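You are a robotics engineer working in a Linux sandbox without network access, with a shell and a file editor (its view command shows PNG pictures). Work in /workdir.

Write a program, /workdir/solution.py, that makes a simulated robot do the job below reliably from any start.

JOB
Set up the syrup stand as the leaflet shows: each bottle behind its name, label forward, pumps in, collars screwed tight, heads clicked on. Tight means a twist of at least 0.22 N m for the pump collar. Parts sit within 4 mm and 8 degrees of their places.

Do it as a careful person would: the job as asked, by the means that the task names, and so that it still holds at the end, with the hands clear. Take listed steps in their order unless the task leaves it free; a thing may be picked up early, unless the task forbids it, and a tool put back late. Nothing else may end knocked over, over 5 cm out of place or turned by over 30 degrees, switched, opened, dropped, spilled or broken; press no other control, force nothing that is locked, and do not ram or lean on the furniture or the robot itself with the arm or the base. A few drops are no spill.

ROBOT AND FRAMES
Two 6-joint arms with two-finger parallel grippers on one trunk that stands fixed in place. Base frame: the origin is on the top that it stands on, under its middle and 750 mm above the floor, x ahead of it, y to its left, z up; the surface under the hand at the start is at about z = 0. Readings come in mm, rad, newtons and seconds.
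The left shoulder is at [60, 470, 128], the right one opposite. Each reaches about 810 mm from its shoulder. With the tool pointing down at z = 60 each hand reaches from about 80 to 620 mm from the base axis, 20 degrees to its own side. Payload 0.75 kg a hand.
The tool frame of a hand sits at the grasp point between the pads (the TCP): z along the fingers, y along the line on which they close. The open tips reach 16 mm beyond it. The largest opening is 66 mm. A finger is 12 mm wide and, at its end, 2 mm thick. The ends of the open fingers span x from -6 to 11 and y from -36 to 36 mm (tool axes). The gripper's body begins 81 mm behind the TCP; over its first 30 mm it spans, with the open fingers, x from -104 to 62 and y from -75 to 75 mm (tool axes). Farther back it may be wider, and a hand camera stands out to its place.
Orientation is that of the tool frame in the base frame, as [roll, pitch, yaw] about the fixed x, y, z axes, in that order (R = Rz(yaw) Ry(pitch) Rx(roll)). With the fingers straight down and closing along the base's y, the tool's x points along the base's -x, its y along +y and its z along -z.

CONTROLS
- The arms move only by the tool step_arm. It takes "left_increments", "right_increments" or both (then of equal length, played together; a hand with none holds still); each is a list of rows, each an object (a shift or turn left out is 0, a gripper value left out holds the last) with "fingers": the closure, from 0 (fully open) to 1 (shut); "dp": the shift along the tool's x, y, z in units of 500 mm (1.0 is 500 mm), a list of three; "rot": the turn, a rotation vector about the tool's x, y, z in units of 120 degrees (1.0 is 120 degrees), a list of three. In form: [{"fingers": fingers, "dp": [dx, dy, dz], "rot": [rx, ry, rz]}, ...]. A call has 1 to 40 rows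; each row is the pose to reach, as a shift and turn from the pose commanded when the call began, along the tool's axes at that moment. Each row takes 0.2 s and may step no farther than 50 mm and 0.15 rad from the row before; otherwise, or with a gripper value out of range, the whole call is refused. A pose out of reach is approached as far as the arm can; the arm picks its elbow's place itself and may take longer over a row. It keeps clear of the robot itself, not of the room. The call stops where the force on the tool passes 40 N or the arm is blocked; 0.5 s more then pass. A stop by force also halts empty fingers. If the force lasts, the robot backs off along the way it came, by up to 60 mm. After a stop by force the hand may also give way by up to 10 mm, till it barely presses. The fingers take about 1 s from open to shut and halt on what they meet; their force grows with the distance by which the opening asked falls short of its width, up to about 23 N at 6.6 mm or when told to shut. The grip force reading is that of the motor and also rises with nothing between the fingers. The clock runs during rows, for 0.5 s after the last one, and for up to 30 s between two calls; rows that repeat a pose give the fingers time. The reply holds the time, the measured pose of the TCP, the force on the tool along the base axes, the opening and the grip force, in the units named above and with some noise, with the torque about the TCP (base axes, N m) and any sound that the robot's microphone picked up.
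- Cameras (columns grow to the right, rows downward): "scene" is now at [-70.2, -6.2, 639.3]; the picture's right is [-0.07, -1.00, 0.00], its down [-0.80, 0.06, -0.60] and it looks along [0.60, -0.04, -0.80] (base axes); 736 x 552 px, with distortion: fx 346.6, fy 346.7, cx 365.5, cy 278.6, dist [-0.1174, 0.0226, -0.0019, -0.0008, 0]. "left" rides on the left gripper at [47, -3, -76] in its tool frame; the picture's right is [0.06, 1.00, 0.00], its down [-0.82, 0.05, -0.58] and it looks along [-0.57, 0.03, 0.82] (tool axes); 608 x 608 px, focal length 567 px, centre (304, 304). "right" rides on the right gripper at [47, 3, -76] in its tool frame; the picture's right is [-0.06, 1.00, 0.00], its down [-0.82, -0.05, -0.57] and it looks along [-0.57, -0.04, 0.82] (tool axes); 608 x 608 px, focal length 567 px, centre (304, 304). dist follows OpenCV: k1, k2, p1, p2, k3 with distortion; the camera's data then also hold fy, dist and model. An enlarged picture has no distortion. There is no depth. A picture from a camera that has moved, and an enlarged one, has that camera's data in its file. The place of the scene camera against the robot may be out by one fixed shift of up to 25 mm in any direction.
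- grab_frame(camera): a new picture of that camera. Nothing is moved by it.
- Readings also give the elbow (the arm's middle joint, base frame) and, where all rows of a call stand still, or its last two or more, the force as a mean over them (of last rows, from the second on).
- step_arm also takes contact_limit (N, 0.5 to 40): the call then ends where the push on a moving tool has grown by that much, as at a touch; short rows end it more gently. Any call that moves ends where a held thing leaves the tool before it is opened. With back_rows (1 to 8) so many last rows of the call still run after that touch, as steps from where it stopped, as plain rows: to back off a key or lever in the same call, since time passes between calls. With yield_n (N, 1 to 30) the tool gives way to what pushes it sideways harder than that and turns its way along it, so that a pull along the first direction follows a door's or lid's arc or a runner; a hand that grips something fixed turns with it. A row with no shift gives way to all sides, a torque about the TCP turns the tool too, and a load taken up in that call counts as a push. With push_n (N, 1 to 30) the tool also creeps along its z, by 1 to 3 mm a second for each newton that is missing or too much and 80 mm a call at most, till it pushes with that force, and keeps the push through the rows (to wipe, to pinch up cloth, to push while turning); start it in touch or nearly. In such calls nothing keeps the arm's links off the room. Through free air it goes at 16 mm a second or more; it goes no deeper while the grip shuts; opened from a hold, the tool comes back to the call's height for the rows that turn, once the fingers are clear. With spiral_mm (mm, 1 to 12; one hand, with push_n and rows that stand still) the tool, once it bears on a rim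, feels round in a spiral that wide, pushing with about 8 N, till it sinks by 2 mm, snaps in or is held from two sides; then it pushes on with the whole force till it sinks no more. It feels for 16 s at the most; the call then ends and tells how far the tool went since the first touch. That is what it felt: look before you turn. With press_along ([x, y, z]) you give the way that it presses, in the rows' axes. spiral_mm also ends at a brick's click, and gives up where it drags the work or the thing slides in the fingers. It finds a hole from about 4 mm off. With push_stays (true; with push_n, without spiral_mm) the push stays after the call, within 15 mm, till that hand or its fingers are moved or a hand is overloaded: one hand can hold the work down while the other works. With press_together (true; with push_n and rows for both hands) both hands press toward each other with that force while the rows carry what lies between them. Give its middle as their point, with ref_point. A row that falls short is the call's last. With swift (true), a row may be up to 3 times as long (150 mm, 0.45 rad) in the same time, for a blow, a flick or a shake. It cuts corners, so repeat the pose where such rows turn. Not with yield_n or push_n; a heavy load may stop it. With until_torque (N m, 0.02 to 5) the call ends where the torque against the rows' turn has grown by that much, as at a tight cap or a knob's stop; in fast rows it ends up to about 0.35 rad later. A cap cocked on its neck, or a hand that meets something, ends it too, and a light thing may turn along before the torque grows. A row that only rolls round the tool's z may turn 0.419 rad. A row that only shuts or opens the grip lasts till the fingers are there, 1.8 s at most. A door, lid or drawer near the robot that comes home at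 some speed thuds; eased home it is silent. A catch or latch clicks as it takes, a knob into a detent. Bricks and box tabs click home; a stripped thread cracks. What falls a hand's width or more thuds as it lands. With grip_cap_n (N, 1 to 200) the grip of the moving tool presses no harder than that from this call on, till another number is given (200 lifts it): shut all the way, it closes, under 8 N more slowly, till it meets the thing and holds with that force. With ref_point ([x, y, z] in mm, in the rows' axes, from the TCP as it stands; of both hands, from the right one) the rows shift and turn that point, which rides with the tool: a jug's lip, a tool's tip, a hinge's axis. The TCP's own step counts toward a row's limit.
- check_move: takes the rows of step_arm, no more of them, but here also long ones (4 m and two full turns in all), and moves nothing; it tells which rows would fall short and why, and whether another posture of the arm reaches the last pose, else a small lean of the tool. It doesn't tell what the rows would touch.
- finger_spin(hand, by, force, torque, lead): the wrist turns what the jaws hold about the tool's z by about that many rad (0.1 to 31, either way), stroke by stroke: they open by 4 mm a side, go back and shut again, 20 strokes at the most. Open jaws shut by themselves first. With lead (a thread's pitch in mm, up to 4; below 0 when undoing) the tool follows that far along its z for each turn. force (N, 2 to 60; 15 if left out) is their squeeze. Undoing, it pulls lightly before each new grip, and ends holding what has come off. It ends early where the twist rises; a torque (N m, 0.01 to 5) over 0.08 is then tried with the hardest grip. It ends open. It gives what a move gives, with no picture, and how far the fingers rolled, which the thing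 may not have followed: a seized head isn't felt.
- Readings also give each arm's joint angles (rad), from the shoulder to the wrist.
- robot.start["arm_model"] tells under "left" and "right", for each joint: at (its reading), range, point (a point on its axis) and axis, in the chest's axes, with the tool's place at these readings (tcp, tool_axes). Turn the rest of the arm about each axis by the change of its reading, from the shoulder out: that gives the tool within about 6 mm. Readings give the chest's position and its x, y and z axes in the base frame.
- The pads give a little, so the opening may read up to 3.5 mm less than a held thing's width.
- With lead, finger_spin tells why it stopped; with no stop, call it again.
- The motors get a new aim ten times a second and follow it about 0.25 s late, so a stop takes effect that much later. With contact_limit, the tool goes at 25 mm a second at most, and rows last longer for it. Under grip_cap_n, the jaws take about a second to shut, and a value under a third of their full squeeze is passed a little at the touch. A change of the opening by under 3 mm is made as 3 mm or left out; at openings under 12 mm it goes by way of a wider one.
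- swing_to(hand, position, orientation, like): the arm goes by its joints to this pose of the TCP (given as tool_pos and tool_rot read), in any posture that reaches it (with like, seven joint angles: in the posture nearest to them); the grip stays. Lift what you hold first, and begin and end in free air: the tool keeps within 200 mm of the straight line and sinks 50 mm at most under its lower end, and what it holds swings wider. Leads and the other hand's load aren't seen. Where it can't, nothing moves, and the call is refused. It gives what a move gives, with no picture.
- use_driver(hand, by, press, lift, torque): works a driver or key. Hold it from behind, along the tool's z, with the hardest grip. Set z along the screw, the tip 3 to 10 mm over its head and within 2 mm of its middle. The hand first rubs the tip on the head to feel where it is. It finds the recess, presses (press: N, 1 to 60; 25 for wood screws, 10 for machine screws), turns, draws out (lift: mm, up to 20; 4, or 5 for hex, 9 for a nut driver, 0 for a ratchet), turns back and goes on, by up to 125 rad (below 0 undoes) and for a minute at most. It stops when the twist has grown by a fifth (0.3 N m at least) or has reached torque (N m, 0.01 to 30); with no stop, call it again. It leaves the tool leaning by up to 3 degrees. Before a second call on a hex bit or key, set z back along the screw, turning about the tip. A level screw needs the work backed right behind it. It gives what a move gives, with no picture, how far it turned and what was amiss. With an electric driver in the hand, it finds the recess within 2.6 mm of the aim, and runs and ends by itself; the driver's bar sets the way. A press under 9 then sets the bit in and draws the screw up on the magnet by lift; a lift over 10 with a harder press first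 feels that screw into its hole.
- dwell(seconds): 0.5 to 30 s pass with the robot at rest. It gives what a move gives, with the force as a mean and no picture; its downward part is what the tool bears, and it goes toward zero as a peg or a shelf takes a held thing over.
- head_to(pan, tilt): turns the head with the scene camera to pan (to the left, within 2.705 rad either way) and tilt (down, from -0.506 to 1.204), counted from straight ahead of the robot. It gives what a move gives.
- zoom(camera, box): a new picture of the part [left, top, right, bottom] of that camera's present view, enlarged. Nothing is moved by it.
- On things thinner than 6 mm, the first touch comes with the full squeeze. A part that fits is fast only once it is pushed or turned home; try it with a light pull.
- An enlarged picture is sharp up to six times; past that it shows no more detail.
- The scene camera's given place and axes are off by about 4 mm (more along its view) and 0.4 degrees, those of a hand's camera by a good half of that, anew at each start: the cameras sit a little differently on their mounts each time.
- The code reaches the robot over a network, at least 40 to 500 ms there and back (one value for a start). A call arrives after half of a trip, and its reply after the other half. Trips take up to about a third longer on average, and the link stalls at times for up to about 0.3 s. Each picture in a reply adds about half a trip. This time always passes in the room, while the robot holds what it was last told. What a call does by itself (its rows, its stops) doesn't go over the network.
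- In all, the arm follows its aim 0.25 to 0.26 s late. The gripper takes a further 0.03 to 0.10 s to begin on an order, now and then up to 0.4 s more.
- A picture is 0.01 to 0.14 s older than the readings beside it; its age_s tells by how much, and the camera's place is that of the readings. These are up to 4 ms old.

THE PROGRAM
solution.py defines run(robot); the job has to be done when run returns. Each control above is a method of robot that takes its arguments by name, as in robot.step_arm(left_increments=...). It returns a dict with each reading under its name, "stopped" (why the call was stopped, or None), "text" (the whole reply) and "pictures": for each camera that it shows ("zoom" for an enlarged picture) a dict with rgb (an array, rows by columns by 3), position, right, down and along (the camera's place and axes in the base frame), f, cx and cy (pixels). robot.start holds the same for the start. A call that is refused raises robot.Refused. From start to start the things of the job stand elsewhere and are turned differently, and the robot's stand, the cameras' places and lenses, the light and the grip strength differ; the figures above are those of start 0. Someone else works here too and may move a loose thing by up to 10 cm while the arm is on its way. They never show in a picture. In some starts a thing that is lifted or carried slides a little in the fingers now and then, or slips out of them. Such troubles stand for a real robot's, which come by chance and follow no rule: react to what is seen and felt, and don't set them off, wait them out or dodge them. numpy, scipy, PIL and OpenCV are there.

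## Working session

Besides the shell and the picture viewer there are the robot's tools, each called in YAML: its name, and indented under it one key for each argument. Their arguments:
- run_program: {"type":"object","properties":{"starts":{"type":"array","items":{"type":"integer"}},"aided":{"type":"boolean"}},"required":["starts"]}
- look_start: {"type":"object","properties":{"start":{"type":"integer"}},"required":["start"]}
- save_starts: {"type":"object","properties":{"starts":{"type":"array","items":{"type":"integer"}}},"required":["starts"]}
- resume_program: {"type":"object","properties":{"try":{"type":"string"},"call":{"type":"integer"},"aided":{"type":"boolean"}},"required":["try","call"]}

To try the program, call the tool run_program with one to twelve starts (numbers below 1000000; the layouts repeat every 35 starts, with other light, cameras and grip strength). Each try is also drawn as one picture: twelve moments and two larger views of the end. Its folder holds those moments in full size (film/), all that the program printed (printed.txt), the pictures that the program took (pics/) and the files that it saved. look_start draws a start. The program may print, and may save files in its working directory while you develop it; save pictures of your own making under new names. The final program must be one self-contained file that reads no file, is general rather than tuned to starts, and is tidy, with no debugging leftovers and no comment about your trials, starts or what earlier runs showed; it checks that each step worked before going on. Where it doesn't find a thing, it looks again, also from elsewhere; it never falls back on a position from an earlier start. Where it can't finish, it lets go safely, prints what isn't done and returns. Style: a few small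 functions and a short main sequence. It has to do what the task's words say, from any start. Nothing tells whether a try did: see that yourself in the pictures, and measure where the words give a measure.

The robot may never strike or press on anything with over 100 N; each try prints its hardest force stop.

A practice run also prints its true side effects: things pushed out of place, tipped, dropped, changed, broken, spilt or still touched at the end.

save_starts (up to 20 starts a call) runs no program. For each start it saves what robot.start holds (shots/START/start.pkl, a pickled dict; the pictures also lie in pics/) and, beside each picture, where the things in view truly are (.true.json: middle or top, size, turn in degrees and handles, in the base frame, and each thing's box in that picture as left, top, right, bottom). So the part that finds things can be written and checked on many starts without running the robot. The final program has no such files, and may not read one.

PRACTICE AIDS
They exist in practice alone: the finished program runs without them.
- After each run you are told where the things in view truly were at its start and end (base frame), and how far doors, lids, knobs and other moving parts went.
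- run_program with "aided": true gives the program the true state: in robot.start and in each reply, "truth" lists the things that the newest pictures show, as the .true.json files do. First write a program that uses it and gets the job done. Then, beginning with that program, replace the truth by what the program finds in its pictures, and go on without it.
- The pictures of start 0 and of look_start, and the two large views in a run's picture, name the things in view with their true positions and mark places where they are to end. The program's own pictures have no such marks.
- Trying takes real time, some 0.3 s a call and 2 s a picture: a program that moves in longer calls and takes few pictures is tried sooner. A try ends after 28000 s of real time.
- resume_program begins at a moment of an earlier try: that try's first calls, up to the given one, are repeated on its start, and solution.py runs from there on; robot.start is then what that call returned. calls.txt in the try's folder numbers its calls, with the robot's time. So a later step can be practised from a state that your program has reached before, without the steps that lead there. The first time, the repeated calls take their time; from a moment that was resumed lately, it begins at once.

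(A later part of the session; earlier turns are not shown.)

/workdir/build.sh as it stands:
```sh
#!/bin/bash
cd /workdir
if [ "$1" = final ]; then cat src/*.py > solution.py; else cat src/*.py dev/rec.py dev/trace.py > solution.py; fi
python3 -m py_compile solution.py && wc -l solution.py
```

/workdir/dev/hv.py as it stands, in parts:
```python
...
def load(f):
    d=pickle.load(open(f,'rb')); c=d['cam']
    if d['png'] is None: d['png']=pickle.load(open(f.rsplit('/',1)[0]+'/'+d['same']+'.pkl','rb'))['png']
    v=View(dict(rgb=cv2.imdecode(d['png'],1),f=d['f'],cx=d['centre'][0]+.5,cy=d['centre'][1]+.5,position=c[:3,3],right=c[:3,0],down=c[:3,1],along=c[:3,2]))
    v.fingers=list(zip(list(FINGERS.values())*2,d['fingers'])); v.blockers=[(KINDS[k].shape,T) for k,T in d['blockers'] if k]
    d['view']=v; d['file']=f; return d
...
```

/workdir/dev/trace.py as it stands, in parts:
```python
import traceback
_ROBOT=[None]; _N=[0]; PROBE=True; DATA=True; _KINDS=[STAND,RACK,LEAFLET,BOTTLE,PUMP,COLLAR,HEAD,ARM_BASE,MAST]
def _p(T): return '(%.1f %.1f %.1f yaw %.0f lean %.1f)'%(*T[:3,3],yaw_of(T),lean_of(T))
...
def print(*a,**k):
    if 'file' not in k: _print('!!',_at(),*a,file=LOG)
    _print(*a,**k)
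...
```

```bash
cd /workdir && cut -c1-220 runs/028_start76/log.txt; ls src; tail -c 600 solution.py
```

```text
== #811 t1370 head clicked 0
   #813 t1377 travel right (279.8 -33.7 231.5 yaw 63 tilt 0)
    #814 t1377 sight H o001_head (279.6 -33.8 172.5 yaw 180 lean 2.1) moved [-0.3 -0.1  1. ] [-2.1 -0.2 -0.8] sup 0.65 ERR [ 0.4 -0.8 -0.4] yaw -1 TILT 15
     #817 t1382 settle 1 [ 0.6 -0.3  0.2]
      [826 step_arm t=1392] heard: snap SNAP ['heard: snap']
     #827 t1394 creep 10 SNAP off [-1.   0.5 17. ] z/F 30.4/1 26.6/2 25.5/2 23.4/3 22.0/12 21.2/17 20.3/22 16.7/28 17.0/14 lat 2.6 2.8 2.9 2.3 1.1
    #830 t1398 press H o002_head (277.8 -29.0 166.3 yaw -177 lean 0.3) moved [-1.8  4.8 -6.2] [1.8 0.3 3.2] sup 0.73 ERR [-0.4 -0.6  0.3] yaw 2 TILT 1
    #831 t1398 after S o003_head (277.6 -28.8 166.6 yaw -178 lean 0.3) moved [-0.3  0.2  0.2] [-0.   0.  -1.7] sup 0.79 ERR [-0.7  0.1  0.5] yaw 1 TILT 1
== #831 t1398 head clicked -85
   #833 t1403 travel right (280.7 -116.3 231.0 yaw 58 tilt 0)
    #834 t1403 sight H o004_head (280.0 -115.9 171.1 yaw -179 lean 3.1) moved [-0.7  0.4  0.1] [-3.1 -0.6  0.5] sup 0.76 ERR [ 0.9 -0.4 -0.7] yaw 0 TILT 5
     #836 t1407 settle 0 [ 0.3 -0.  -0. ]
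      [844 step_arm t=1416] heard: snap SNAP ['heard: snap']
     #845 t1417 creep 9 SNAP off [ 0.5  0.7 16.7] z/F 34.5/1 32.6/2 28.2/2 23.1/1 21.9/8 21.6/17 20.9/20 16.7/26 16.7/8 lat 0.8 1.7 0.7 0.7 0.9
    #848 t1421 press H o005_head (279.7 -115.5 165.9 yaw -178 lean 0.4) moved [-0.3  0.4 -5.2] [2.7 0.5 0.7] sup 0.77 ERR [ 0.5 -0.7 -0.1] yaw 2 TILT 1
    #849 t1421 after S o006_head (279.6 -114.9 166.5 yaw -180 lean 0.4) moved [-0.1  0.6  0.6] [ 0.   0.  -1.6] sup 0.82 ERR [0.4 0.4 0.6] yaw 0 TILT 1
END #850 t1427
a_geom.py
b_shapes.py
c_fit.py
d_arm.py
e_cell.py
f_job.py
s']):
        a=Arm.__new__(Arm); a.robot,a.name=robot,name; a.shoulder,a.error,a.spread,a.way,a.mount,a.friction=v; a.load=a.held=a.origin=a.goal=None; a.read(r); c.arms.append(a)
    K={k.name:k for k in _KINDS}; c.things=[Thing(K[t[0]],*t[1:]) for t in S['things']]
    c.slots=[Slot(y,h,[c.things[i] for i in p],d) for y,h,p,d in S['slots']]; c.sunk=S['sunk']; c.stand=c.things[S['stand']]; c.rack=c.things[S['rack']]; c.mistaken=[]; _OFF[0]=S['off']
    v=View.__new__(View); v.f,v.centre,v.pose,sh=S['scene']; v.rgb=np.zeros(sh,np.uint8); c.scene=v
    _go(c)
def _go(c):
    work(c); c.park()
```

```bash
cd /workdir && grep -n "limit at" runs/027_start*/log.txt | cut -c1-120; python3 - <<'EOF'
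import json,collections
S=collections.defaultdict(set)
for s in range(35):
    for cam in ('scene','left','right'):
        for t in json.load(open(f'/workdir/shots/{s}/pics/000_{cam}.true.json'))['things']:
            n=t['name']
            if 'syrup' in n or 'pump' in n: continue
            if 'centre' in t: S[s].add((n,*[round(x) for x in t['centre']],tuple(round(x) for x in t.get('size',[]))))
for s in range(35):
    L=sorted(S[s],key=lambda t:abs(t[2]+60))
    print(s,len(L),L[:2])
EOF
```

```text
runs/027_start102/log.txt:454:      [638 step_arm t=971] stopped in row 4 (left hand): the force on the tool passed its 
runs/027_start102/log.txt:467:      [667 step_arm t=1014] stopped in row 3 (left hand): the force on the tool passed its
runs/027_start102/log.txt:501:      [724 step_arm t=1093] stopped in row 4 (left hand): the force on the tool passed its
runs/027_start102/log.txt:509:      [746 step_arm t=1124] stopped in row 4 (left hand): the force on the tool passed its
runs/027_start70/log.txt:438:      [617 step_arm t=942] stopped in row 4 (left hand): the force on the tool passed its l
runs/027_start72/log.txt:432:      [617 step_arm t=1048] stopped in row 4 (left hand): the force on the tool passed its 
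runs/027_start72/log.txt:440:      [639 step_arm t=1082] stopped in row 4 (left hand): the force on the tool passed its 
runs/027_start74/log.txt:445:      [614 step_arm t=991] stopped in row 4 (left hand): the force on the tool passed its l
runs/027_start76/log.txt:543:      [803 step_arm t=1358] stopped in row 4 (right hand): the force on the tool passed its
runs/027_start76/log.txt:551:      [825 step_arm t=1392] stopped in row 4 (right hand): the force on the tool passed its
runs/027_start76/log.txt:566:      [870 step_arm t=1460] stopped in row 4 (right hand): the force on the tool passed its
runs/027_start76/log.txt:574:      [892 step_arm t=1494] stopped in row 4 (right hand): the force on the tool passed its
runs/027_start81/log.txt:449:      [642 step_arm t=1009] stopped in row 4 (left hand): the force on the tool passed its 
runs/027_start81/log.txt:470:      [704 step_arm t=1095] stopped in row 4 (right hand): the force on the tool passed its
runs/027_start85/log.txt:493:      [718 step_arm t=1275] stopped in row 4 (left hand): the force on the tool passed its 
runs/027_start85/log.txt:508:      [760 step_arm t=1339] stopped in row 4 (left hand): the force on the tool passed its 
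runs/027_start88/log.txt:500:      [716 step_arm t=1242] stopped in row 4 (right hand): the force on the tool passed its
runs/027_start88/log.txt:508:      [739 step_arm t=1278] stopped in row 4 (right hand): the force on the tool passed its
runs/027_start92/log.txt:426:      [593 step_arm t=954] stopped in row 3 (right hand): the force on the tool passed its 
runs/027_start92/log.txt:429:      [597 step_arm t=958] stopped in row 2 (right hand): the force on the tool passed its 
runs/027_start92/log.txt:468:      [665 step_arm t=1086] stopped in row 4 (left hand): the force on the tool passed its 
runs/027_start92/log.txt:497:      [762 step_arm t=1227] stopped in row 4 (left hand): the force on the tool passed its 
0 4 [('crank', 391, 401, 19, (108, 26, 38)), ('domed thumb nut', 333, 470, 10, (25, 25, 20))]
1 4 [('thumb nut', 198, 470, 9, (25, 25, 18)), ('thumb nut', 263, 470, 9, (25, 25, 18))]
2 4 [('thumb nut', 198, 470, 9, (25, 25, 18)), ('thumb nut', 263, 470, 9, (25, 25, 18))]
3 4 [('grounds drawer', 248, 409, 21, (90, 143, 42)), ('crank', 391, 451, 19, (108, 26, 38))]
4 4 [('thumb nut', 198, 470, 9, (25, 25, 18)), ('thumb nut', 263, 470, 9, (25, 25, 18))]
5 4 [('thumb nut', 198, 470, 9, (25, 25, 18)), ('thumb nut', 263, 470, 9, (25, 25, 18))]
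6 4 [('grounds drawer', 248, 409, 21, (90, 143, 42)), ('crank', 391, 451, 19, (108, 26, 38))]
7 4 [('thumb nut', 198, 470, 9, (25, 25, 18)), ('thumb nut', 263, 470, 9, (25, 25, 18))]
8 4 [('thumb nut', 198, 470, 9, (25, 25, 18)), ('thumb nut', 263, 470, 9, (25, 25, 18))]
9 4 [('thumb nut', 198, 470, 9, (25, 25, 18)), ('thumb nut', 263, 470, 9, (25, 25, 18))]
10 4 [('crank', 391, 401, 19, (108, 26, 38)), ('domed thumb nut', 333, 470, 10, (25, 25, 20))]
11 4 [('thumb nut', 198, 470, 9, (25, 25, 18)), ('thumb nut', 263, 470, 9, (25, 25, 18))]
12 4 [('thumb nut', 198, 470, 9, (25, 25, 18)), ('thumb nut', 263, 470, 9, (25, 25, 18))]
13 4 [('grounds drawer', 248, 409, 21, (90, 143, 42)), ('crank', 391, 451, 19, (108, 26, 38))]
14 4 [('thumb nut', 198, 470, 9, (25, 25, 18)), ('thumb nut', 263, 470, 9, (25, 25, 18))]
15 4 [('grounds drawer', 248, 409, 21, (90, 143, 42)), ('crank', 391, 451, 19, (108, 26, 38))]
16 4 [('grounds drawer', 248, 409, 21, (90, 143, 42)), ('crank', 391, 451, 19, (108, 26, 38))]
17 4 [('thumb nut', 198, 470, 9, (25, 25, 18)), ('thumb nut', 263, 470, 9, (25, 25, 18))]
18 0 []
19 4 [('crank', 391, 401, 19, (108, 26, 38)), ('domed thumb nut', 333, 470, 10, (25, 25, 20))]
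20 4 [('crank', 391, 401, 19, (108, 26, 38)), ('domed thumb nut', 333, 470, 10, (25, 25, 20))]
21 4 [('grounds drawer', 248, 409, 21, (90, 143, 42)), ('crank', 391, 451, 19, (108, 26, 38))]
22 4 [('crank', 391, 401, 19, (108, 26, 38)), ('domed thumb nut', 333, 470, 10, (25, 25, 20))]
23 4 [('thumb nut', 198, 470, 9, (25, 25, 18)), ('thumb nut', 263, 470, 9, (25, 25, 18))]
24 4 [('crank', 391, 401, 19, (108, 26, 38)), ('domed thumb nut', 333, 470, 10, (25, 25, 20))]
25 4 [('domed thumb nut', 333, 420, 10, (25, 25, 20)), ('thumb nut', 263, 420, 9, (25, 25, 18))]
26 4 [('thumb nut', 198, 470, 9, (25, 25, 18)), ('thumb nut', 263, 470, 9, (25, 25, 18))]
27 4 [('thumb nut', 198, 470, 9, (25, 25, 18)), ('thumb nut', 263, 470, 9, (25, 25, 18))]
28 4 [('grounds drawer', 248, 409, 21, (90, 143, 42)), ('crank', 391, 451, 19, (108, 26, 38))]
29 4 [('thumb nut', 198, 470, 9, (25, 25, 18)), ('thumb nut', 263, 470, 9, (25, 25, 18))]
30 4 [('grounds drawer', 248, 409, 21, (90, 143, 42)), ('crank', 391, 451, 19, (108, 26, 38))]
31 4 [('thumb nut', 198, 470, 9, (25, 25, 18)), ('thumb nut', 263, 470, 9, (25, 25, 18))]
32 4 [('crank', 391, 401, 19, (108, 26, 38)), ('domed thumb nut', 333, 470, 10, (25, 25, 20))]
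33 4 [('crank', 391, 401, 19, (108, 26, 38)), ('domed thumb nut', 333, 470, 10, (25, 25, 20))]
34 4 [('grounds drawer', 248, 409, 21, (90, 143, 42)), ('crank', 391, 451, 19, (108, 26, 38))]
```

```bash
cd /workdir && sed -i 's/PROBE=True/PROBE=False/' dev/trace.py && ./build.sh && df -h /workdir | tail -1 && du -sh runs
```

```text
1353 solution.py
/dev/vda        252G  5.6G   76G   7% /
3.9G	runs
```

run_program:
  starts: [105,107,109,113,115,119,120,123,127,128,133,136]
  aided: true

```text
start 105: the program ran to its end; ended at 1144 s after 680 calls; force stops 0; side effects: none; picture: runs/029_start105/film.png
truly, at the start (base frame, mm): vanilla syrup middle [267.0, 221.0, 66.0], turned -110.0 degrees; dip pump middle [383.0, -255.0, 82.0], turned -90.0 degrees; cherry syrup middle [363.0, 146.0, 66.0], turned -3.0 degrees; dip pump middle [383.0, -310.0, 82.0], turned -90.0 degrees; mint syrup middle [172.0, 86.0, 66.0], turned -109.0 degrees; dip pump middle [383.0, -365.0, 82.0], turned -90.0 degrees; pump collar middle [150.0, -246.0, 10.0], turned -127.0 degrees; pump head middle [63.0, -243.0, 10.0], turned -19.0 degrees; pump collar middle [245.0, -282.0, 10.0], turned -80.0 degrees; pump head middle [310.0, -262.0, 10.0], turned 27.0 degrees; pump collar middle [412.0, -139.0, 10.0], turned -57.0 degrees; pump head middle [217.0, -408.0, 10.0], turned -7.0 degrees; mill case middle [313.0, 610.0, 53.0], turned -90.0 degrees; thumb nut middle [263.0, 470.0, 9.0], turned -90.0 degrees; domed thumb nut middle [333.0, 470.0, 10.0], turned -90.0 degrees; thumb nut middle [198.0, 470.0, 9.0], turned -90.0 degrees
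truly, at the end (base frame, mm): vanilla syrup middle [263.0, 6.0, 76.0], turned -90.0 degrees; dip pump middle [263.0, -165.0, 100.0], turned -93.0 degrees; cherry syrup middle [263.0, -80.0, 76.0], turned -92.0 degrees; dip pump middle [263.0, -81.0, 100.0], turned -154.0 degrees; mint syrup middle [263.0, -165.0, 76.0], turned -92.0 degrees; dip pump middle [262.0, 6.0, 100.0], turned -61.0 degrees; pump collar middle [263.0, -80.0, 140.0], turned -144.0 degrees; pump head middle [246.0, 6.0, 176.0], turned -91.0 degrees; pump collar middle [263.0, 6.0, 140.0], turned -88.0 degrees; pump head middle [247.0, -165.0, 176.0], turned -90.0 degrees; pump collar middle [263.0, -165.0, 140.0], turned -104.0 degrees; pump head middle [247.0, -81.0, 176.0], turned -89.0 degrees; mill case middle [313.0, 610.0, 53.0], turned -90.0 degrees; domed thumb nut middle [333.0, 470.0, 10.0], turned -90.0 degrees; thumb nut middle [263.0, 470.0, 9.0], turned -90.0 degrees; thumb nut middle [198.0, 470.0, 9.0], turned -90.0 degrees

start 107: the program did not end by itself; ended at 75 s after 19 calls; force stops 0; side effects: none; picture: runs/029_start107/film.png
truly, at the start (base frame, mm): vanilla syrup middle [344.0, 223.0, 66.0], turned -69.0 degrees; dip pump middle [383.0, -255.0, 82.0], turned -90.0 degrees; cherry syrup middle [340.0, 125.0, 66.0], turned -92.0 degrees; dip pump middle [383.0, -310.0, 82.0], turned -90.0 degrees; mint syrup middle [115.0, 9.0, 66.0], turned -105.0 degrees; dip pump middle [383.0, -365.0, 82.0], turned -90.0 degrees; pump collar middle [73.0, -246.0, 10.0], turned -111.0 degrees; pump head middle [172.0, -324.0, 10.0], turned 20.0 degrees; pump collar middle [150.0, -252.0, 10.0], turned -60.0 degrees; pump head middle [248.0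, -328.0, 10.0], turned -69.0 degrees; pump collar middle [326.0, -259.0, 10.0], turned -167.0 degrees; pump head middle [314.0, -331.0, 10.0], turned 11.0 degrees; mill case middle [313.0, 610.0, 53.0], turned -90.0 degrees; thumb nut middle [263.0, 470.0, 9.0], turned -90.0 degrees; domed thumb nut middle [333.0, 470.0, 10.0], turned -90.0 degrees; thumb nut middle [198.0, 470.0, 9.0], turned -90.0 degrees
truly, at the end (base frame, mm): vanilla syrup middle [344.0, 223.0, 66.0], turned -69.0 degrees; dip pump middle [383.0, -255.0, 82.0], turned -90.0 degrees; cherry syrup middle [340.0, 125.0, 66.0], turned -92.0 degrees; dip pump middle [383.0, -310.0, 82.0], turned -90.0 degrees; mint syrup middle [115.0, 9.0, 66.0], turned -105.0 degrees; dip pump middle [383.0, -365.0, 82.0], turned -90.0 degrees; pump collar middle [73.0, -246.0, 10.0], turned -111.0 degrees; pump head middle [172.0, -324.0, 10.0], turned 20.0 degrees; pump collar middle [150.0, -252.0, 10.0], turned -60.0 degrees; pump head middle [248.0, -328.0, 10.0], turned -69.0 degrees; pump collar middle [326.0, -259.0, 10.0], turned -167.0 degrees; pump head middle [314.0, -331.0, 10.0], turned 11.0 degrees; syrup stand middle [263.0, -80.0, 17.0], turned -90.0 degrees; syrup leaflet middle [558.0, -40.0, 133.0], turned -94.0 degrees; grounds drawer middle [248.0, 359.0, 21.0], turned -86.0 degrees; crank middle [391.0, 401.0, 19.0], turned -93.0 degrees

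start 109: the program ran to its end; ended at 1660 s after 832 calls; force stops 0; side effects: none; picture: runs/029_start109/film.png
truly, at the start (base frame, mm): vanilla syrup middle [292.0, 101.0, 66.0], turned 94.0 degrees; dip pump middle [383.0, -255.0, 82.0], turned -90.0 degrees; cherry syrup middle [390.0, 85.0, 66.0], turned -106.0 degrees; dip pump middle [383.0, -310.0, 82.0], turned -90.0 degrees; mint syrup middle [220.0, 109.0, 66.0], turned -95.0 degrees; dip pump middle [383.0, -365.0, 82.0], turned -90.0 degrees; pump collar middle [104.0, -263.0, 10.0], turned -74.0 degrees; pump head middle [183.0, -318.0, 10.0], turned -174.0 degrees; pump collar middle [379.0, -147.0, 10.0], turned -79.0 degrees; pump head middle [263.0, -386.0, 10.0], turned -19.0 degrees; pump collar middle [304.0, -253.0, 10.0], turned -82.0 degrees; pump head middle [321.0, -369.0, 10.0], turned 4.0 degrees; mill case middle [313.0, 610.0, 53.0], turned -90.0 degrees; thumb nut middle [263.0, 470.0, 9.0], turned -90.0 degrees; domed thumb nut middle [333.0, 470.0, 10.0], turned -90.0 degrees; thumb nut middle [198.0, 470.0, 9.0], turned -90.0 degrees
truly, at the end (base frame, mm): vanilla syrup middle [262.0, 4.0, 76.0], turned -91.0 degrees; dip pump middle [237.0, -151.0, 124.0], turned -90.0 degrees; cherry syrup middle [263.0, -80.0, 76.0], turned -92.0 degrees; dip pump middle [263.0, -80.0, 100.0], turned -93.0 degrees; mint syrup middle [237.0, -151.0, 100.0], turned -91.0 degrees; pump collar middle [262.0, 4.0, 140.0], turned -39.0 degrees; pump head middle [246.0, 5.0, 182.0], turned -91.0 degrees; pump collar middle [263.0, -80.0, 140.0], turned -87.0 degrees; pump head middle [246.0, -81.0, 183.0], turned -89.0 degrees; pump collar middle [237.0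, -151.0, 164.0], turned -142.0 degrees; mill case middle [313.0, 610.0, 53.0], turned -90.0 degrees; domed thumb nut middle [333.0, 470.0, 10.0], turned -90.0 degrees; thumb nut middle [263.0, 470.0, 9.0], turned -90.0 degrees; thumb nut middle [198.0, 470.0, 9.0], turned -90.0 degrees; crank middle [391.0, 401.0, 19.0], turned -93.0 degrees; grounds drawer middle [248.0, 359.0, 21.0], turned -86.0 degrees
Trying again: a head does not sit right.
Trying again: a head is not where it should be.
Trying again: no head is to be found.
Trying again: no head is to be found.
Trying again: no head is to be found.
Stopped: no head is to be found. Not done: [['head on', 'head clicked'], ['head clicked'], ['head clicked']]

start 113: the program ran to its end; ended at 1095 s after 669 calls; force stops 0; side effects: none; picture: runs/029_start113/film.png
truly, at the start (base frame, mm): vanilla syrup middle [287.0, 133.0, 66.0], turned -156.0 degrees; dip pump middle [383.0, -255.0, 82.0], turned -90.0 degrees; cherry syrup middle [386.0, 6.0, 66.0], turned -74.0 degrees; dip pump middle [383.0, -310.0, 82.0], turned -90.0 degrees; mint syrup middle [107.0, 108.0, 66.0], turned -65.0 degrees; dip pump middle [383.0, -365.0, 82.0], turned -90.0 degrees; pump collar middle [158.0, -203.0, 10.0], turned -118.0 degrees; pump head middle [150.0, -297.0, 10.0], turned -124.0 degrees; pump collar middle [253.0, -266.0, 10.0], turned 33.0 degrees; pump head middle [217.0, -367.0, 10.0], turned -11.0 degrees; pump collar middle [445.0, -232.0, 10.0], turned -112.0 degrees; pump head middle [331.0, -385.0, 10.0], turned 10.0 degrees; crank middle [391.0, 401.0, 19.0], turned -93.0 degrees; domed thumb nut middle [333.0, 470.0, 10.0], turned -90.0 degrees; mill case middle [313.0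, 610.0, 53.0], turned -90.0 degrees; mill leaflet middle [567.0, 610.0, 133.0], turned -90.0 degrees
truly, at the end (base frame, mm): vanilla syrup middle [263.0, 5.0, 76.0], turned -92.0 degrees; dip pump middle [263.0, -165.0, 100.0], turned -112.0 degrees; cherry syrup middle [263.0, -80.0, 76.0], turned -92.0 degrees; dip pump middle [263.0, -80.0, 100.0], turned -62.0 degrees; mint syrup middle [263.0, -165.0, 76.0], turned -92.0 degrees; dip pump middle [263.0, 5.0, 100.0], turned -94.0 degrees; pump collar middle [263.0, 5.0, 140.0], turned -98.0 degrees; pump head middle [247.0, -80.0, 176.0], turned -90.0 degrees; pump collar middle [263.0, -80.0, 140.0], turned -27.0 degrees; pump head middle [247.0, 5.0, 176.0], turned -91.0 degrees; pump collar middle [263.0, -165.0, 140.0], turned -124.0 degrees; pump head middle [246.0, -165.0, 176.0], turned -90.0 degrees; domed thumb nut middle [333.0, 470.0, 10.0], turned -90.0 degrees; thumb nut middle [263.0, 470.0, 9.0], turned -90.0 degrees; mill case middle [313.0, 610.0, 53.0], turned -90.0 degrees; crank middle [391.0, 401.0, 19.0], turned -93.0 degrees

start 115: the program did not end by itself; ended at 75 s after 20 calls; force stops 0; side effects: none; picture: runs/029_start115/film.png
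truly, at the start (base frame, mm): vanilla syrup middle [324.0, 176.0, 66.0], turned 26.0 degrees; dip pump middle [383.0, -255.0, 82.0], turned -90.0 degrees; cherry syrup middle [389.0, 92.0, 66.0], turned -51.0 degrees; dip pump middle [383.0, -310.0, 82.0], turned -90.0 degrees; mint syrup middle [140.0, 24.0, 66.0], turned -75.0 degrees; dip pump middle [383.0, -365.0, 82.0], turned -90.0 degrees; pump collar middle [79.0, -190.0, 10.0], turned -67.0 degrees; pump head middle [176.0, -342.0, 10.0], turned -16.0 degrees; pump collar middle [148.0, -245.0, 10.0], turned -83.0 degrees; pump head middle [273.0, -273.0, 10.0], turned 21.0 degrees; pump collar middle [352.0, -138.0, 10.0], turned -89.0 degrees; pump head middle [438.0, -254.0, 10.0], turned -2.0 degrees; crank middle [391.0, 401.0, 19.0], turned -93.0 degrees; domed thumb nut middle [333.0, 470.0, 10.0], turned -90.0 degrees; mill case middle [313.0, 610.0, 53.0], turned -90.0 degrees; mill leaflet middle [567.0, 610.0, 133.0], turned -90.0 degrees
truly, at the end (base frame, mm): vanilla syrup middle [324.0, 176.0, 66.0], turned 26.0 degrees; dip pump middle [383.0, -255.0, 82.0], turned -90.0 degrees; cherry syrup middle [389.0, 92.0, 66.0], turned -51.0 degrees; dip pump middle [383.0, -310.0, 82.0], turned -90.0 degrees; mint syrup middle [140.0, 24.0, 66.0], turned -75.0 degrees; dip pump middle [383.0, -365.0, 82.0], turned -90.0 degrees; pump collar middle [79.0, -190.0, 10.0], turned -67.0 degrees; pump head middle [176.0, -342.0, 10.0], turned -16.0 degrees; pump collar middle [148.0, -245.0, 10.0], turned -83.0 degrees; pump head middle [273.0, -273.0, 10.0], turned 21.0 degrees; pump collar middle [352.0, -138.0, 10.0], turned -89.0 degrees; pump head middle [438.0, -254.0, 10.0], turned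 -2.0 degrees; syrup stand middle [263.0, -80.0, 17.0], turned -90.0 degrees; syrup leaflet middle [554.0, 9.0, 133.0], turned -95.0 degrees; grounds drawer middle [248.0, 359.0, 21.0], turned -86.0 degrees

start 119: the program ran to its end; ended at 1263 s after 713 calls; force stops 0; side effects: none; picture: runs/029_start119/film.png
truly, at the start (base frame, mm): vanilla syrup middle [336.0, 224.0, 66.0], turned -73.0 degrees; dip pump middle [383.0, -255.0, 82.0], turned -90.0 degrees; cherry syrup middle [355.0, 47.0, 66.0], turned -68.0 degrees; dip pump middle [383.0, -310.0, 82.0], turned -90.0 degrees; mint syrup middle [184.0, 108.0, 66.0], turned -100.0 degrees; dip pump middle [383.0, -365.0, 82.0], turned -90.0 degrees; pump collar middle [183.0, -290.0, 10.0], turned -119.0 degrees; pump head middle [81.0, -280.0, 10.0], turned -22.0 degrees; pump collar middle [166.0, -214.0, 10.0], turned -93.0 degrees; pump head middle [194.0, -368.0, 10.0], turned 12.0 degrees; pump collar middle [270.0, -273.0, 10.0], turned -87.0 degrees; pump head middle [330.0, -345.0, 10.0], turned -3.0 degrees; mill case middle [313.0, 610.0, 53.0], turned -90.0 degrees; thumb nut middle [263.0, 470.0, 9.0], turned -90.0 degrees; domed thumb nut middle [333.0, 470.0, 10.0], turned -90.0 degrees; thumb nut middle [198.0, 470.0, 9.0], turned -90.0 degrees
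truly, at the end (base frame, mm): vanilla syrup middle [263.0, 5.0, 76.0], turned -92.0 degrees; dip pump middle [263.0, -166.0, 100.0], turned -89.0 degrees; cherry syrup middle [263.0, -80.0, 76.0], turned -92.0 degrees; dip pump middle [263.0, -80.0, 100.0], turned -47.0 degrees; mint syrup middle [264.0, -166.0, 76.0], turned -90.0 degrees; dip pump middle [262.0, 5.0, 100.0], turned -74.0 degrees; pump collar middle [263.0, 5.0, 140.0], turned 152.0 degrees; pump head middle [246.0, 6.0, 176.0], turned -90.0 degrees; pump collar middle [263.0, -80.0, 140.0], turned -103.0 degrees; pump head middle [246.0, -80.0, 176.0], turned -90.0 degrees; pump collar middle [264.0, -166.0, 140.0], turned -101.0 degrees; pump head middle [247.0, -166.0, 176.0], turned -89.0 degrees; mill case middle [313.0, 610.0, 53.0], turned -90.0 degrees; domed thumb nut middle [333.0, 470.0, 10.0], turned -90.0 degrees; thumb nut middle [263.0, 470.0, 9.0], turned -90.0 degrees; crank middle [391.0, 401.0, 19.0], turned -93.0 degrees
Trying again: a bottle has slipped from the fingers.

start 120: the program did not end by itself; ended at 69 s after 19 calls; force stops 0; side effects: none; picture: runs/029_start120/film.png
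truly, at the start (base frame, mm): vanilla syrup middle [190.0, 266.0, 66.0], turned -110.0 degrees; dip pump middle [383.0, -205.0, 82.0], turned -90.0 degrees; cherry syrup middle [395.0, 112.0, 66.0], turned 86.0 degrees; dip pump middle [383.0, -260.0, 82.0], turned -90.0 degrees; mint syrup middle [146.0, 154.0, 66.0], turned -75.0 degrees; dip pump middle [383.0, -315.0, 82.0], turned -90.0 degrees; pump collar middle [125.0, -183.0, 10.0], turned -74.0 degrees; pump head middle [199.0, -319.0, 10.0], turned -11.0 degrees; pump collar middle [268.0, -214.0, 10.0], turned -89.0 degrees; pump head middle [340.0, -198.0, 10.0], turned 2.0 degrees; pump collar middle [344.0, -117.0, 10.0], turned -102.0 degrees; pump head middle [299.0, -309.0, 10.0], turned -7.0 degrees; thumb nut middle [263.0, 520.0, 9.0], turned -90.0 degrees; domed thumb nut middle [333.0, 520.0, 10.0], turned -90.0 degrees; grounds drawer middle [248.0, 409.0, 21.0], turned -86.0 degrees; crank middle [391.0, 451.0, 19.0], turned -93.0 degrees
truly, at the end (base frame, mm): vanilla syrup middle [190.0, 266.0, 66.0], turned -110.0 degrees; dip pump middle [383.0, -205.0, 82.0], turned -90.0 degrees; cherry syrup middle [395.0, 112.0, 66.0], turned 86.0 degrees; dip pump middle [383.0, -260.0, 82.0], turned -90.0 degrees; mint syrup middle [146.0, 154.0, 66.0], turned -75.0 degrees; dip pump middle [383.0, -315.0, 82.0], turned -90.0 degrees; pump collar middle [125.0, -183.0, 10.0], turned -74.0 degrees; pump head middle [199.0, -319.0, 10.0], turned -11.0 degrees; pump collar middle [268.0, -214.0, 10.0], turned -89.0 degrees; pump head middle [340.0, -198.0, 10.0], turned 2.0 degrees; pump collar middle [344.0, -117.0, 10.0], turned -102.0 degrees; pump head middle [299.0, -309.0, 10.0],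 turned -7.0 degrees; syrup stand middle [263.0, -30.0, 17.0], turned -90.0 degrees; syrup leaflet middle [537.0, -23.0, 133.0], turned -90.0 degrees; cup lid middle [140.0, -741.0, 35.0], turned -48.0 degrees; cup lid middle [140.0, -741.0, 29.0], turned -115.0 degrees

start 123: the program did not end by itself; ended at 72 s after 20 calls; force stops 0; side effects: none; picture: runs/029_start123/film.png
truly, at the start (base frame, mm): vanilla syrup middle [290.0, 155.0, 66.0], turned -98.0 degrees; dip pump middle [383.0, -205.0, 82.0], turned -90.0 degrees; cherry syrup middle [388.0, 113.0, 66.0], turned -69.0 degrees; dip pump middle [383.0, -260.0, 82.0], turned -90.0 degrees; mint syrup middle [85.0, 141.0, 66.0], turned -122.0 degrees; dip pump middle [383.0, -315.0, 82.0], turned -90.0 degrees; pump collar middle [120.0, -106.0, 10.0], turned -63.0 degrees; pump head middle [133.0, -238.0, 10.0], turned -6.0 degrees; pump collar middle [380.0, -124.0, 10.0], turned -59.0 degrees; pump head middle [202.0, -209.0, 10.0], turned -5.0 degrees; pump collar middle [275.0, -238.0, 10.0], turned -62.0 degrees; pump head middle [331.0, -245.0, 10.0], turned -6.0 degrees; crank middle [391.0, 451.0, 19.0], turned -93.0 degrees; domed thumb nut middle [333.0, 520.0, 10.0], turned -90.0 degrees; thumb nut middle [263.0, 520.0, 9.0], turned -90.0 degrees; grounds drawer middle [248.0, 409.0, 21.0], turned -86.0 degrees
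truly, at the end (base frame, mm): vanilla syrup middle [290.0, 155.0, 66.0], turned -98.0 degrees; dip pump middle [383.0, -205.0, 82.0], turned -90.0 degrees; cherry syrup middle [388.0, 113.0, 66.0], turned -69.0 degrees; dip pump middle [383.0, -260.0, 82.0], turned -90.0 degrees; mint syrup middle [85.0, 141.0, 66.0], turned -122.0 degrees; dip pump middle [383.0, -315.0, 82.0], turned -90.0 degrees; pump collar middle [120.0, -106.0, 10.0], turned -63.0 degrees; pump head middle [133.0, -238.0, 10.0], turned -6.0 degrees; pump collar middle [380.0, -124.0, 10.0], turned -59.0 degrees; pump head middle [202.0, -209.0, 10.0], turned -5.0 degrees; pump collar middle [275.0, -238.0, 10.0], turned -62.0 degrees; pump head middle [331.0, -245.0, 10.0], turned -6.0 degrees; syrup stand middle [263.0, -30.0, 17.0], turned -90.0 degrees; syrup leaflet middle [547.0, -60.0, 133.0], turned -87.0 degrees; cup lid middle [140.0, -741.0, 35.0], turned -48.0 degrees; cup lid middle [140.0, -741.0, 29.0], turned -115.0 degrees

start 127: the program ran to its end; ended at 1372 s after 741 calls; force stops 0; side effects: none; picture: runs/029_start127/film.png
truly, at the start (base frame, mm): vanilla syrup middle [343.0, 176.0, 66.0], turned -123.0 degrees; dip pump middle [383.0, -255.0, 82.0], turned -90.0 degrees; cherry syrup middle [391.0, 92.0, 66.0], turned -83.0 degrees; dip pump middle [383.0, -310.0, 82.0], turned -90.0 degrees; mint syrup middle [151.0, 129.0, 66.0], turned -73.0 degrees; dip pump middle [383.0, -365.0, 82.0], turned -90.0 degrees; pump collar middle [102.0, -218.0, 10.0], turned -121.0 degrees; pump head middle [180.0, -391.0, 10.0], turned -29.0 degrees; pump collar middle [251.0, -275.0, 10.0], turned -95.0 degrees; pump head middle [274.0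, -356.0, 10.0], turned -3.0 degrees; pump collar middle [315.0, -289.0, 10.0], turned -84.0 degrees; pump head middle [338.0, -380.0, 10.0], turned -6.0 degrees; mill case middle [313.0, 610.0, 53.0], turned -90.0 degrees; thumb nut middle [263.0, 470.0, 9.0], turned -90.0 degrees; domed thumb nut middle [333.0, 470.0, 10.0], turned -90.0 degrees; thumb nut middle [198.0, 470.0, 9.0], turned -90.0 degrees
truly, at the end (base frame, mm): vanilla syrup middle [263.0, 5.0, 76.0], turned -92.0 degrees; dip pump middle [263.0, -165.0, 100.0], turned -93.0 degrees; cherry syrup middle [263.0, -80.0, 76.0], turned -92.0 degrees; dip pump middle [263.0, -80.0, 100.0], turned -77.0 degrees; mint syrup middle [263.0, -165.0, 76.0], turned -92.0 degrees; dip pump middle [263.0, 5.0, 100.0], turned -104.0 degrees; pump collar middle [263.0, 5.0, 140.0], turned -174.0 degrees; pump head middle [246.0, -80.0, 176.0], turned -90.0 degrees; pump collar middle [263.0, -80.0, 140.0], turned -108.0 degrees; pump head middle [247.0, 5.0, 176.0], turned -90.0 degrees; pump collar middle [263.0, -165.0, 140.0], turned -96.0 degrees; pump head middle [246.0, -166.0, 176.0], turned -87.0 degrees; mill case middle [313.0, 610.0, 53.0], turned -90.0 degrees; domed thumb nut middle [333.0, 470.0, 10.0], turned -90.0 degrees; thumb nut middle [263.0, 470.0, 9.0], turned -90.0 degrees; crank middle [391.0, 401.0, 19.0], turned -93.0 degrees
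Trying again: a collar is not where it should be.
Trying again: a collar does not go home.

start 128: the program did not end by itself; ended at 69 s after 19 calls; force stops 0; side effects: none; picture: runs/029_start128/film.png
truly, at the start (base frame, mm): vanilla syrup middle [155.0, 225.0, 66.0], turned 80.0 degrees; dip pump middle [383.0, -255.0, 82.0], turned -90.0 degrees; cherry syrup middle [424.0, 114.0, 66.0], turned -92.0 degrees; dip pump middle [383.0, -310.0, 82.0], turned -90.0 degrees; mint syrup middle [124.0, 11.0, 66.0], turned -120.0 degrees; dip pump middle [383.0, -365.0, 82.0], turned -90.0 degrees; pump collar middle [125.0, -237.0, 10.0], turned 155.0 degrees; pump head middle [151.0, -327.0, 10.0], turned -20.0 degrees; pump collar middle [233.0, -267.0, 10.0], turned -171.0 degrees; pump head middle [244.0, -357.0, 10.0], turned -22.0 degrees; pump collar middle [293.0, -268.0, 10.0], turned 140.0 degrees; pump head middle [331.0, -348.0, 10.0], turned -5.0 degrees; mill case middle [313.0, 610.0, 53.0], turned -90.0 degrees; thumb nut middle [263.0, 470.0, 9.0], turned -90.0 degrees; domed thumb nut middle [333.0, 470.0, 10.0], turned -90.0 degrees; thumb nut middle [198.0, 470.0, 9.0], turned -90.0 degrees
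truly, at the end (base frame, mm): vanilla syrup middle [155.0, 225.0, 66.0], turned 80.0 degrees; dip pump middle [383.0, -255.0, 82.0], turned -90.0 degrees; cherry syrup middle [424.0, 114.0, 66.0], turned -92.0 degrees; dip pump middle [383.0, -310.0, 82.0], turned -90.0 degrees; mint syrup middle [124.0, 11.0, 66.0], turned -120.0 degrees; dip pump middle [383.0, -365.0, 82.0], turned -90.0 degrees; pump collar middle [125.0, -237.0, 10.0], turned 155.0 degrees; pump head middle [151.0, -327.0, 10.0], turned -20.0 degrees; pump collar middle [233.0, -267.0, 10.0], turned -171.0 degrees; pump head middle [244.0, -357.0, 10.0], turned -22.0 degrees; pump collar middle [293.0, -268.0, 10.0], turned 140.0 degrees; pump head middle [331.0, -348.0, 10.0], turned -5.0 degrees; syrup stand middle [263.0, -80.0, 17.0], turned -90.0 degrees; syrup leaflet middle [567.0, -50.0, 133.0], turned -90.0 degrees; cup lid middle [140.0, -791.0, 35.0], turned -48.0 degrees; cup lid middle [140.0, -791.0, 29.0], turned -115.0 degrees

start 133: the program ran to its end; ended at 1728 s after 933 calls; force stops 0; side effects: none; picture: runs/029_start133/film.png
truly, at the start (base frame, mm): vanilla syrup middle [335.0, 253.0, 66.0], turned -71.0 degrees; dip pump middle [383.0, -205.0, 82.0], turned -90.0 degrees; cherry syrup middle [326.0, 166.0, 66.0], turned -109.0 degrees; dip pump middle [383.0, -260.0, 82.0], turned -90.0 degrees; mint syrup middle [154.0, 172.0, 66.0], turned -60.0 degrees; dip pump middle [383.0, -315.0, 82.0], turned -90.0 degrees; pump collar middle [112.0, -189.0, 10.0], turned -84.0 degrees; pump head middle [160.0, -270.0, 10.0], turned -45.0 degrees; pump collar middle [244.0, -219.0, 10.0], turned -91.0 degrees; pump head middle [228.0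, -293.0, 10.0], turned -18.0 degrees; pump collar middle [367.0, -123.0, 10.0], turned -96.0 degrees; pump head middle [307.0, -213.0, 10.0], turned 3.0 degrees; crank middle [391.0, 451.0, 19.0], turned -93.0 degrees; domed thumb nut middle [333.0, 520.0, 10.0], turned -90.0 degrees; thumb nut middle [263.0, 520.0, 9.0], turned -90.0 degrees; grounds drawer middle [248.0, 409.0, 21.0], turned -86.0 degrees
truly, at the end (base frame, mm): vanilla syrup middle [264.0, 54.0, 76.0], turned -91.0 degrees; dip pump middle [263.0, -115.0, 100.0], turned -92.0 degrees; cherry syrup middle [263.0, -30.0, 76.0], turned -92.0 degrees; dip pump middle [263.0, -30.0, 100.0], turned 41.0 degrees; mint syrup middle [263.0, -114.0, 76.0], turned -91.0 degrees; dip pump middle [263.0, 54.0, 100.0], turned -21.0 degrees; pump collar middle [264.0, 54.0, 140.0], turned -57.0 degrees; pump head middle [247.0, -30.0, 176.0], turned -90.0 degrees; pump collar middle [263.0, -30.0, 140.0], turned -104.0 degrees; pump head middle [247.0, 55.0, 176.0], turned -91.0 degrees; pump collar middle [263.0, -114.0, 140.0], turned -179.0 degrees; pump head middle [247.0, -115.0, 176.0], turned -90.0 degrees; crank middle [391.0, 451.0, 19.0], turned -93.0 degrees; domed thumb nut middle [333.0, 520.0, 10.0], turned -90.0 degrees; thumb nut middle [263.0, 520.0, 9.0], turned -90.0 degrees; grounds drawer middle [248.0, 409.0, 21.0], turned -86.0 degrees
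Trying again: a collar does not go home.
Trying again: a collar does not go home.
Trying again: a collar does not go home.

start 136: the program ran to its end; ended at 1117 s after 699 calls; force stops 0; side effects: none; picture: runs/029_start136/film.png
truly, at the start (base frame, mm): vanilla syrup middle [255.0, 223.0, 66.0], turned -48.0 degrees; dip pump middle [383.0, -255.0, 82.0], turned -90.0 degrees; cherry syrup middle [300.0, 137.0, 66.0], turned -75.0 degrees; dip pump middle [383.0, -310.0, 82.0], turned -90.0 degrees; mint syrup middle [207.0, 121.0, 66.0], turned -98.0 degrees; dip pump middle [383.0, -365.0, 82.0], turned -90.0 degrees; pump collar middle [140.0, -282.0, 10.0], turned -89.0 degrees; pump head middle [192.0, -341.0, 10.0], turned -12.0 degrees; pump collar middle [160.0, -166.0, 10.0], turned -120.0 degrees; pump head middle [334.0, -261.0, 10.0], turned 173.0 degrees; pump collar middle [190.0, -259.0, 10.0], turned -88.0 degrees; pump head middle [246.0, -407.0, 10.0], turned -4.0 degrees; mill case middle [313.0, 610.0, 53.0], turned -90.0 degrees; thumb nut middle [263.0, 470.0, 9.0], turned -90.0 degrees; domed thumb nut middle [333.0, 470.0, 10.0], turned -90.0 degrees; thumb nut middle [198.0, 470.0, 9.0], turned -90.0 degrees
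truly, at the end (base frame, mm): vanilla syrup middle [263.0, 5.0, 76.0], turned -92.0 degrees; dip pump middle [263.0, 5.0, 100.0], turned -34.0 degrees; cherry syrup middle [262.0, -81.0, 76.0], turned -90.0 degrees; dip pump middle [262.0, -165.0, 100.0], turned -92.0 degrees; mint syrup middle [263.0, -165.0, 76.0], turned -92.0 degrees; dip pump middle [262.0, -80.0, 100.0], turned -40.0 degrees; pump collar middle [262.0, -81.0, 140.0], turned -98.0 degrees; pump head middle [246.0, -80.0, 176.0], turned -90.0 degrees; pump collar middle [263.0, 5.0, 140.0], turned -119.0 degrees; pump head middle [246.0, -165.0, 176.0], turned -90.0 degrees; pump collar middle [263.0, -165.0, 140.0], turned -99.0 degrees; pump head middle [246.0, 5.0, 176.0], turned -91.0 degrees; mill case middle [313.0, 610.0, 53.0], turned -90.0 degrees; domed thumb nut middle [333.0, 470.0, 10.0], turned -90.0 degrees; thumb nut middle [263.0, 470.0, 9.0], turned -90.0 degrees; crank middle [391.0, 401.0, 19.0], turned -93.0 degrees
Trying again: a head is not where it should be.
Trying again: a head does not sit right.
```

```bash
cd /workdir; for s in 107 115 120; do echo "== $s"; cat runs/029_start$s/printed.txt | tail -5; tail -n 8 runs/029_start$s/log.txt | cut -c1-160; grep -c "cal sup" runs/029_start$s/log.txt; tail -2 runs/029_start$s/calls.txt; ls -la --time-style=full-iso runs/029_start$s | head -12; done; free -m; nproc
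```

```text
== 107
   #16 t68 travel left (257.0 81.7 215.0 yaw -95 tilt 0)
   #18 t75 travel left (276.3 6.7 215.0 yaw -180 tilt 30)
    cal sup 0.82 [ 1.02 -0.5   0.06 -1.87 -0.44 -1.44] [-10.07  13.77  -0.22]
    cal sup 0.90 [ 0.8  -0.47 -0.05 -1.56 -0.72 -1.83] [-10.8   14.85  -0.29]
    cal sup 0.87 [ 0.85 -0.7  -0.13 -1.8  -0.65 -1.55] [-9.44 15.09 -0.17]
    cal sup 0.78 [ 0.92  0.    0.22  0.17  0.6  -1.52] [-3.95 -2.66  0.4 ]
    cal sup 0.79 [ 0.98 -0.42  0.08 -1.64 -0.44 -1.55] [-12.51  13.29  -0.34]
    cal sup 0.86 [ 0.46 -0.35 -0.05 -1.23 -0.12 -1.76] [-12.12  14.26  -0.63]
6
18 74.7 s step_arm
19 74.8 s grab_frame
total 1652
drwxr-xr-x  4 agent agent    4096 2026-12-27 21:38:53.757574572 +0000 .
drwxr-xr-x 76 agent agent    4096 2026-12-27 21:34:13.233564319 +0000 ..
-rw-r--r--  1 agent agent     345 1970-01-01 00:00:00.000000000 +0000 calls.txt
drwxr-xr-x  2 agent agent    4096 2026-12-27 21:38:53.717574571 +0000 film
-rw-r--r--  1 agent agent 1124738 1970-01-01 00:00:00.000000000 +0000 film.png
-rw-r--r--  1 agent agent    1731 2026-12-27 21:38:45.969574287 +0000 log.txt
-rw-r--r--  1 agent agent     622 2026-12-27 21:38:34.325573862 +0000 moves.txt
-rw-r--r--  1 agent agent  439313 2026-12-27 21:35:14.499212351 +0000 o001_stand.pkl
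drwxr-xr-x  2 agent agent    4096 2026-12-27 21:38:35.219923207 +0000 pics
-rw-r--r--  1 agent agent       0 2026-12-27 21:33:55.717563679 +0000 printed.txt
-rw-r--r--  1 agent agent   67401 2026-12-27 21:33:55.370069037 +0000 solution.py
== 115
    cal sup 0.79 [ 0.84 -0.11 -0.22 -0.59  0.46 -1.55] [-3.27 -8.9   0.59]
    cal sup 0.86 [ 1.01 -0.26 -0.26 -1.28  1.02 -1.6 ] [ -1.8  -11.42   1.01]
    cal sup 0.78 [ 1.06 -0.1  -0.4  -1.06  0.47 -1.32] [-3.74 -7.53  0.7 ]
    cal sup 0.80 [ 0.58  0.01  0.13 -0.4   0.01 -1.82] [-1.27 -9.1   0.44]
    cal sup 0.81 [ 0.79 -0.14 -0.19 -0.53  0.6  -1.65] [ -2.35 -10.46   0.65]
    cal sup 0.87 [ 0.68 -0.18 -0.37 -0.72  0.54 -1.5 ] [ -2.37 -13.18   0.42]
    cal sup 0.78 [ 0.44 -0.3   0.18 -0.61  0.28 -1.92] [ -1.18 -11.15   1.27]
    cal sup 0.87 [ 0.64 -0.19  0.29 -0.95  0.01 -1.84] [ -1.18 -10.77   3.05]
8
19 75.0 s step_arm
20 75.1 s grab_frame
total 1720
drwxr-xr-x  4 agent agent    4096 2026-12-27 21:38:49.173574405 +0000 .
drwxr-xr-x 76 agent agent    4096 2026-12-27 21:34:13.233564319 +0000 ..
-rw-r--r--  1 agent agent     363 1970-01-01 00:00:00.000000000 +0000 calls.txt
drwxr-xr-x  2 agent agent    4096 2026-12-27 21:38:48.933574396 +0000 film
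-rw-r--r--  1 agent agent 1121436 1970-01-01 00:00:00.000000000 +0000 film.png
-rw-r--r--  1 agent agent    1888 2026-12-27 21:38:42.277574153 +0000 log.txt
-rw-r--r--  1 agent agent     706 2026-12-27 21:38:30.801573733 +0000 moves.txt
-rw-r--r--  1 agent agent  512438 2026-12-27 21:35:10.029566395 +0000 o001_stand.pkl
drwxr-xr-x  2 agent agent    4096 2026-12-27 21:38:31.800464610 +0000 pics
-rw-r--r--  1 agent agent       0 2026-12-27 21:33:55.877563685 +0000 printed.txt
-rw-r--r--  1 agent agent   67401 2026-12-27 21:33:55.588257464 +0000 solution.py
== 120
   #16 t63 travel left (255.5 128.5 215.0 yaw -93 tilt 0)
   #18 t69 travel left (333.9 56.2 215.0 yaw -178 tilt 15)
    cal sup 0.83 [-2.07 -0.18  0.16  3.07 -1.    2.13] [-3.01  9.98 -0.59]
    cal sup 0.88 [-2.12  0.13  0.15  3.4  -1.04  1.91] [-2.16  6.57 -0.64]
    cal sup 0.84 [-2.38 -0.17  0.03  3.3  -0.6   1.95] [-7.16  6.65  0.06]
    cal sup 0.84 [-1.   -0.18 -0.02  2.96 -1.57  2.87] [-12.99  12.09  -1.38]
    cal sup 0.82 [-1.98 -0.11  0.19  3.13 -1.09  2.22] [-3.33 11.6  -0.69]
    cal sup 0.85 [-2.01 -0.03  0.25  3.54 -1.09  2.43] [-3.11 13.7  -0.42]
6
18 68.7 s step_arm
19 68.8 s grab_frame
total 1692
drwxr-xr-x  4 agent agent    4096 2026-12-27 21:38:46.521574308 +0000 .
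drwxr-xr-x 76 agent agent    4096 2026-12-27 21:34:13.233564319 +0000 ..
-rw-r--r--  1 agent agent     345 1970-01-01 00:00:00.000000000 +0000 calls.txt
drwxr-xr-x  2 agent agent    4096 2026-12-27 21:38:46.293574299 +0000 film
-rw-r--r--  1 agent agent 1078299 1970-01-01 00:00:00.000000000 +0000 film.png
-rw-r--r--  1 agent agent    1724 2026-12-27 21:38:38.881574028 +0000 log.txt
-rw-r--r--  1 agent agent     629 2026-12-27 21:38:30.845573735 +0000 moves.txt
-rw-r--r--  1 agent agent  527054 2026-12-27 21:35:32.300674509 +0000 o001_stand.pkl
drwxr-xr-x  2 agent agent    4096 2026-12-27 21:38:31.768785682 +0000 pics
-rw-r--r--  1 agent agent       0 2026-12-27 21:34:13.149894517 +0000 printed.txt
-rw-r--r--  1 agent agent   67401 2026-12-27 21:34:12.809158778 +0000 solution.py
               total        used        free      shared  buff/cache   available
Mem:            3984         407        2885          13         929        3577
Swap:              0           0           0
2
```

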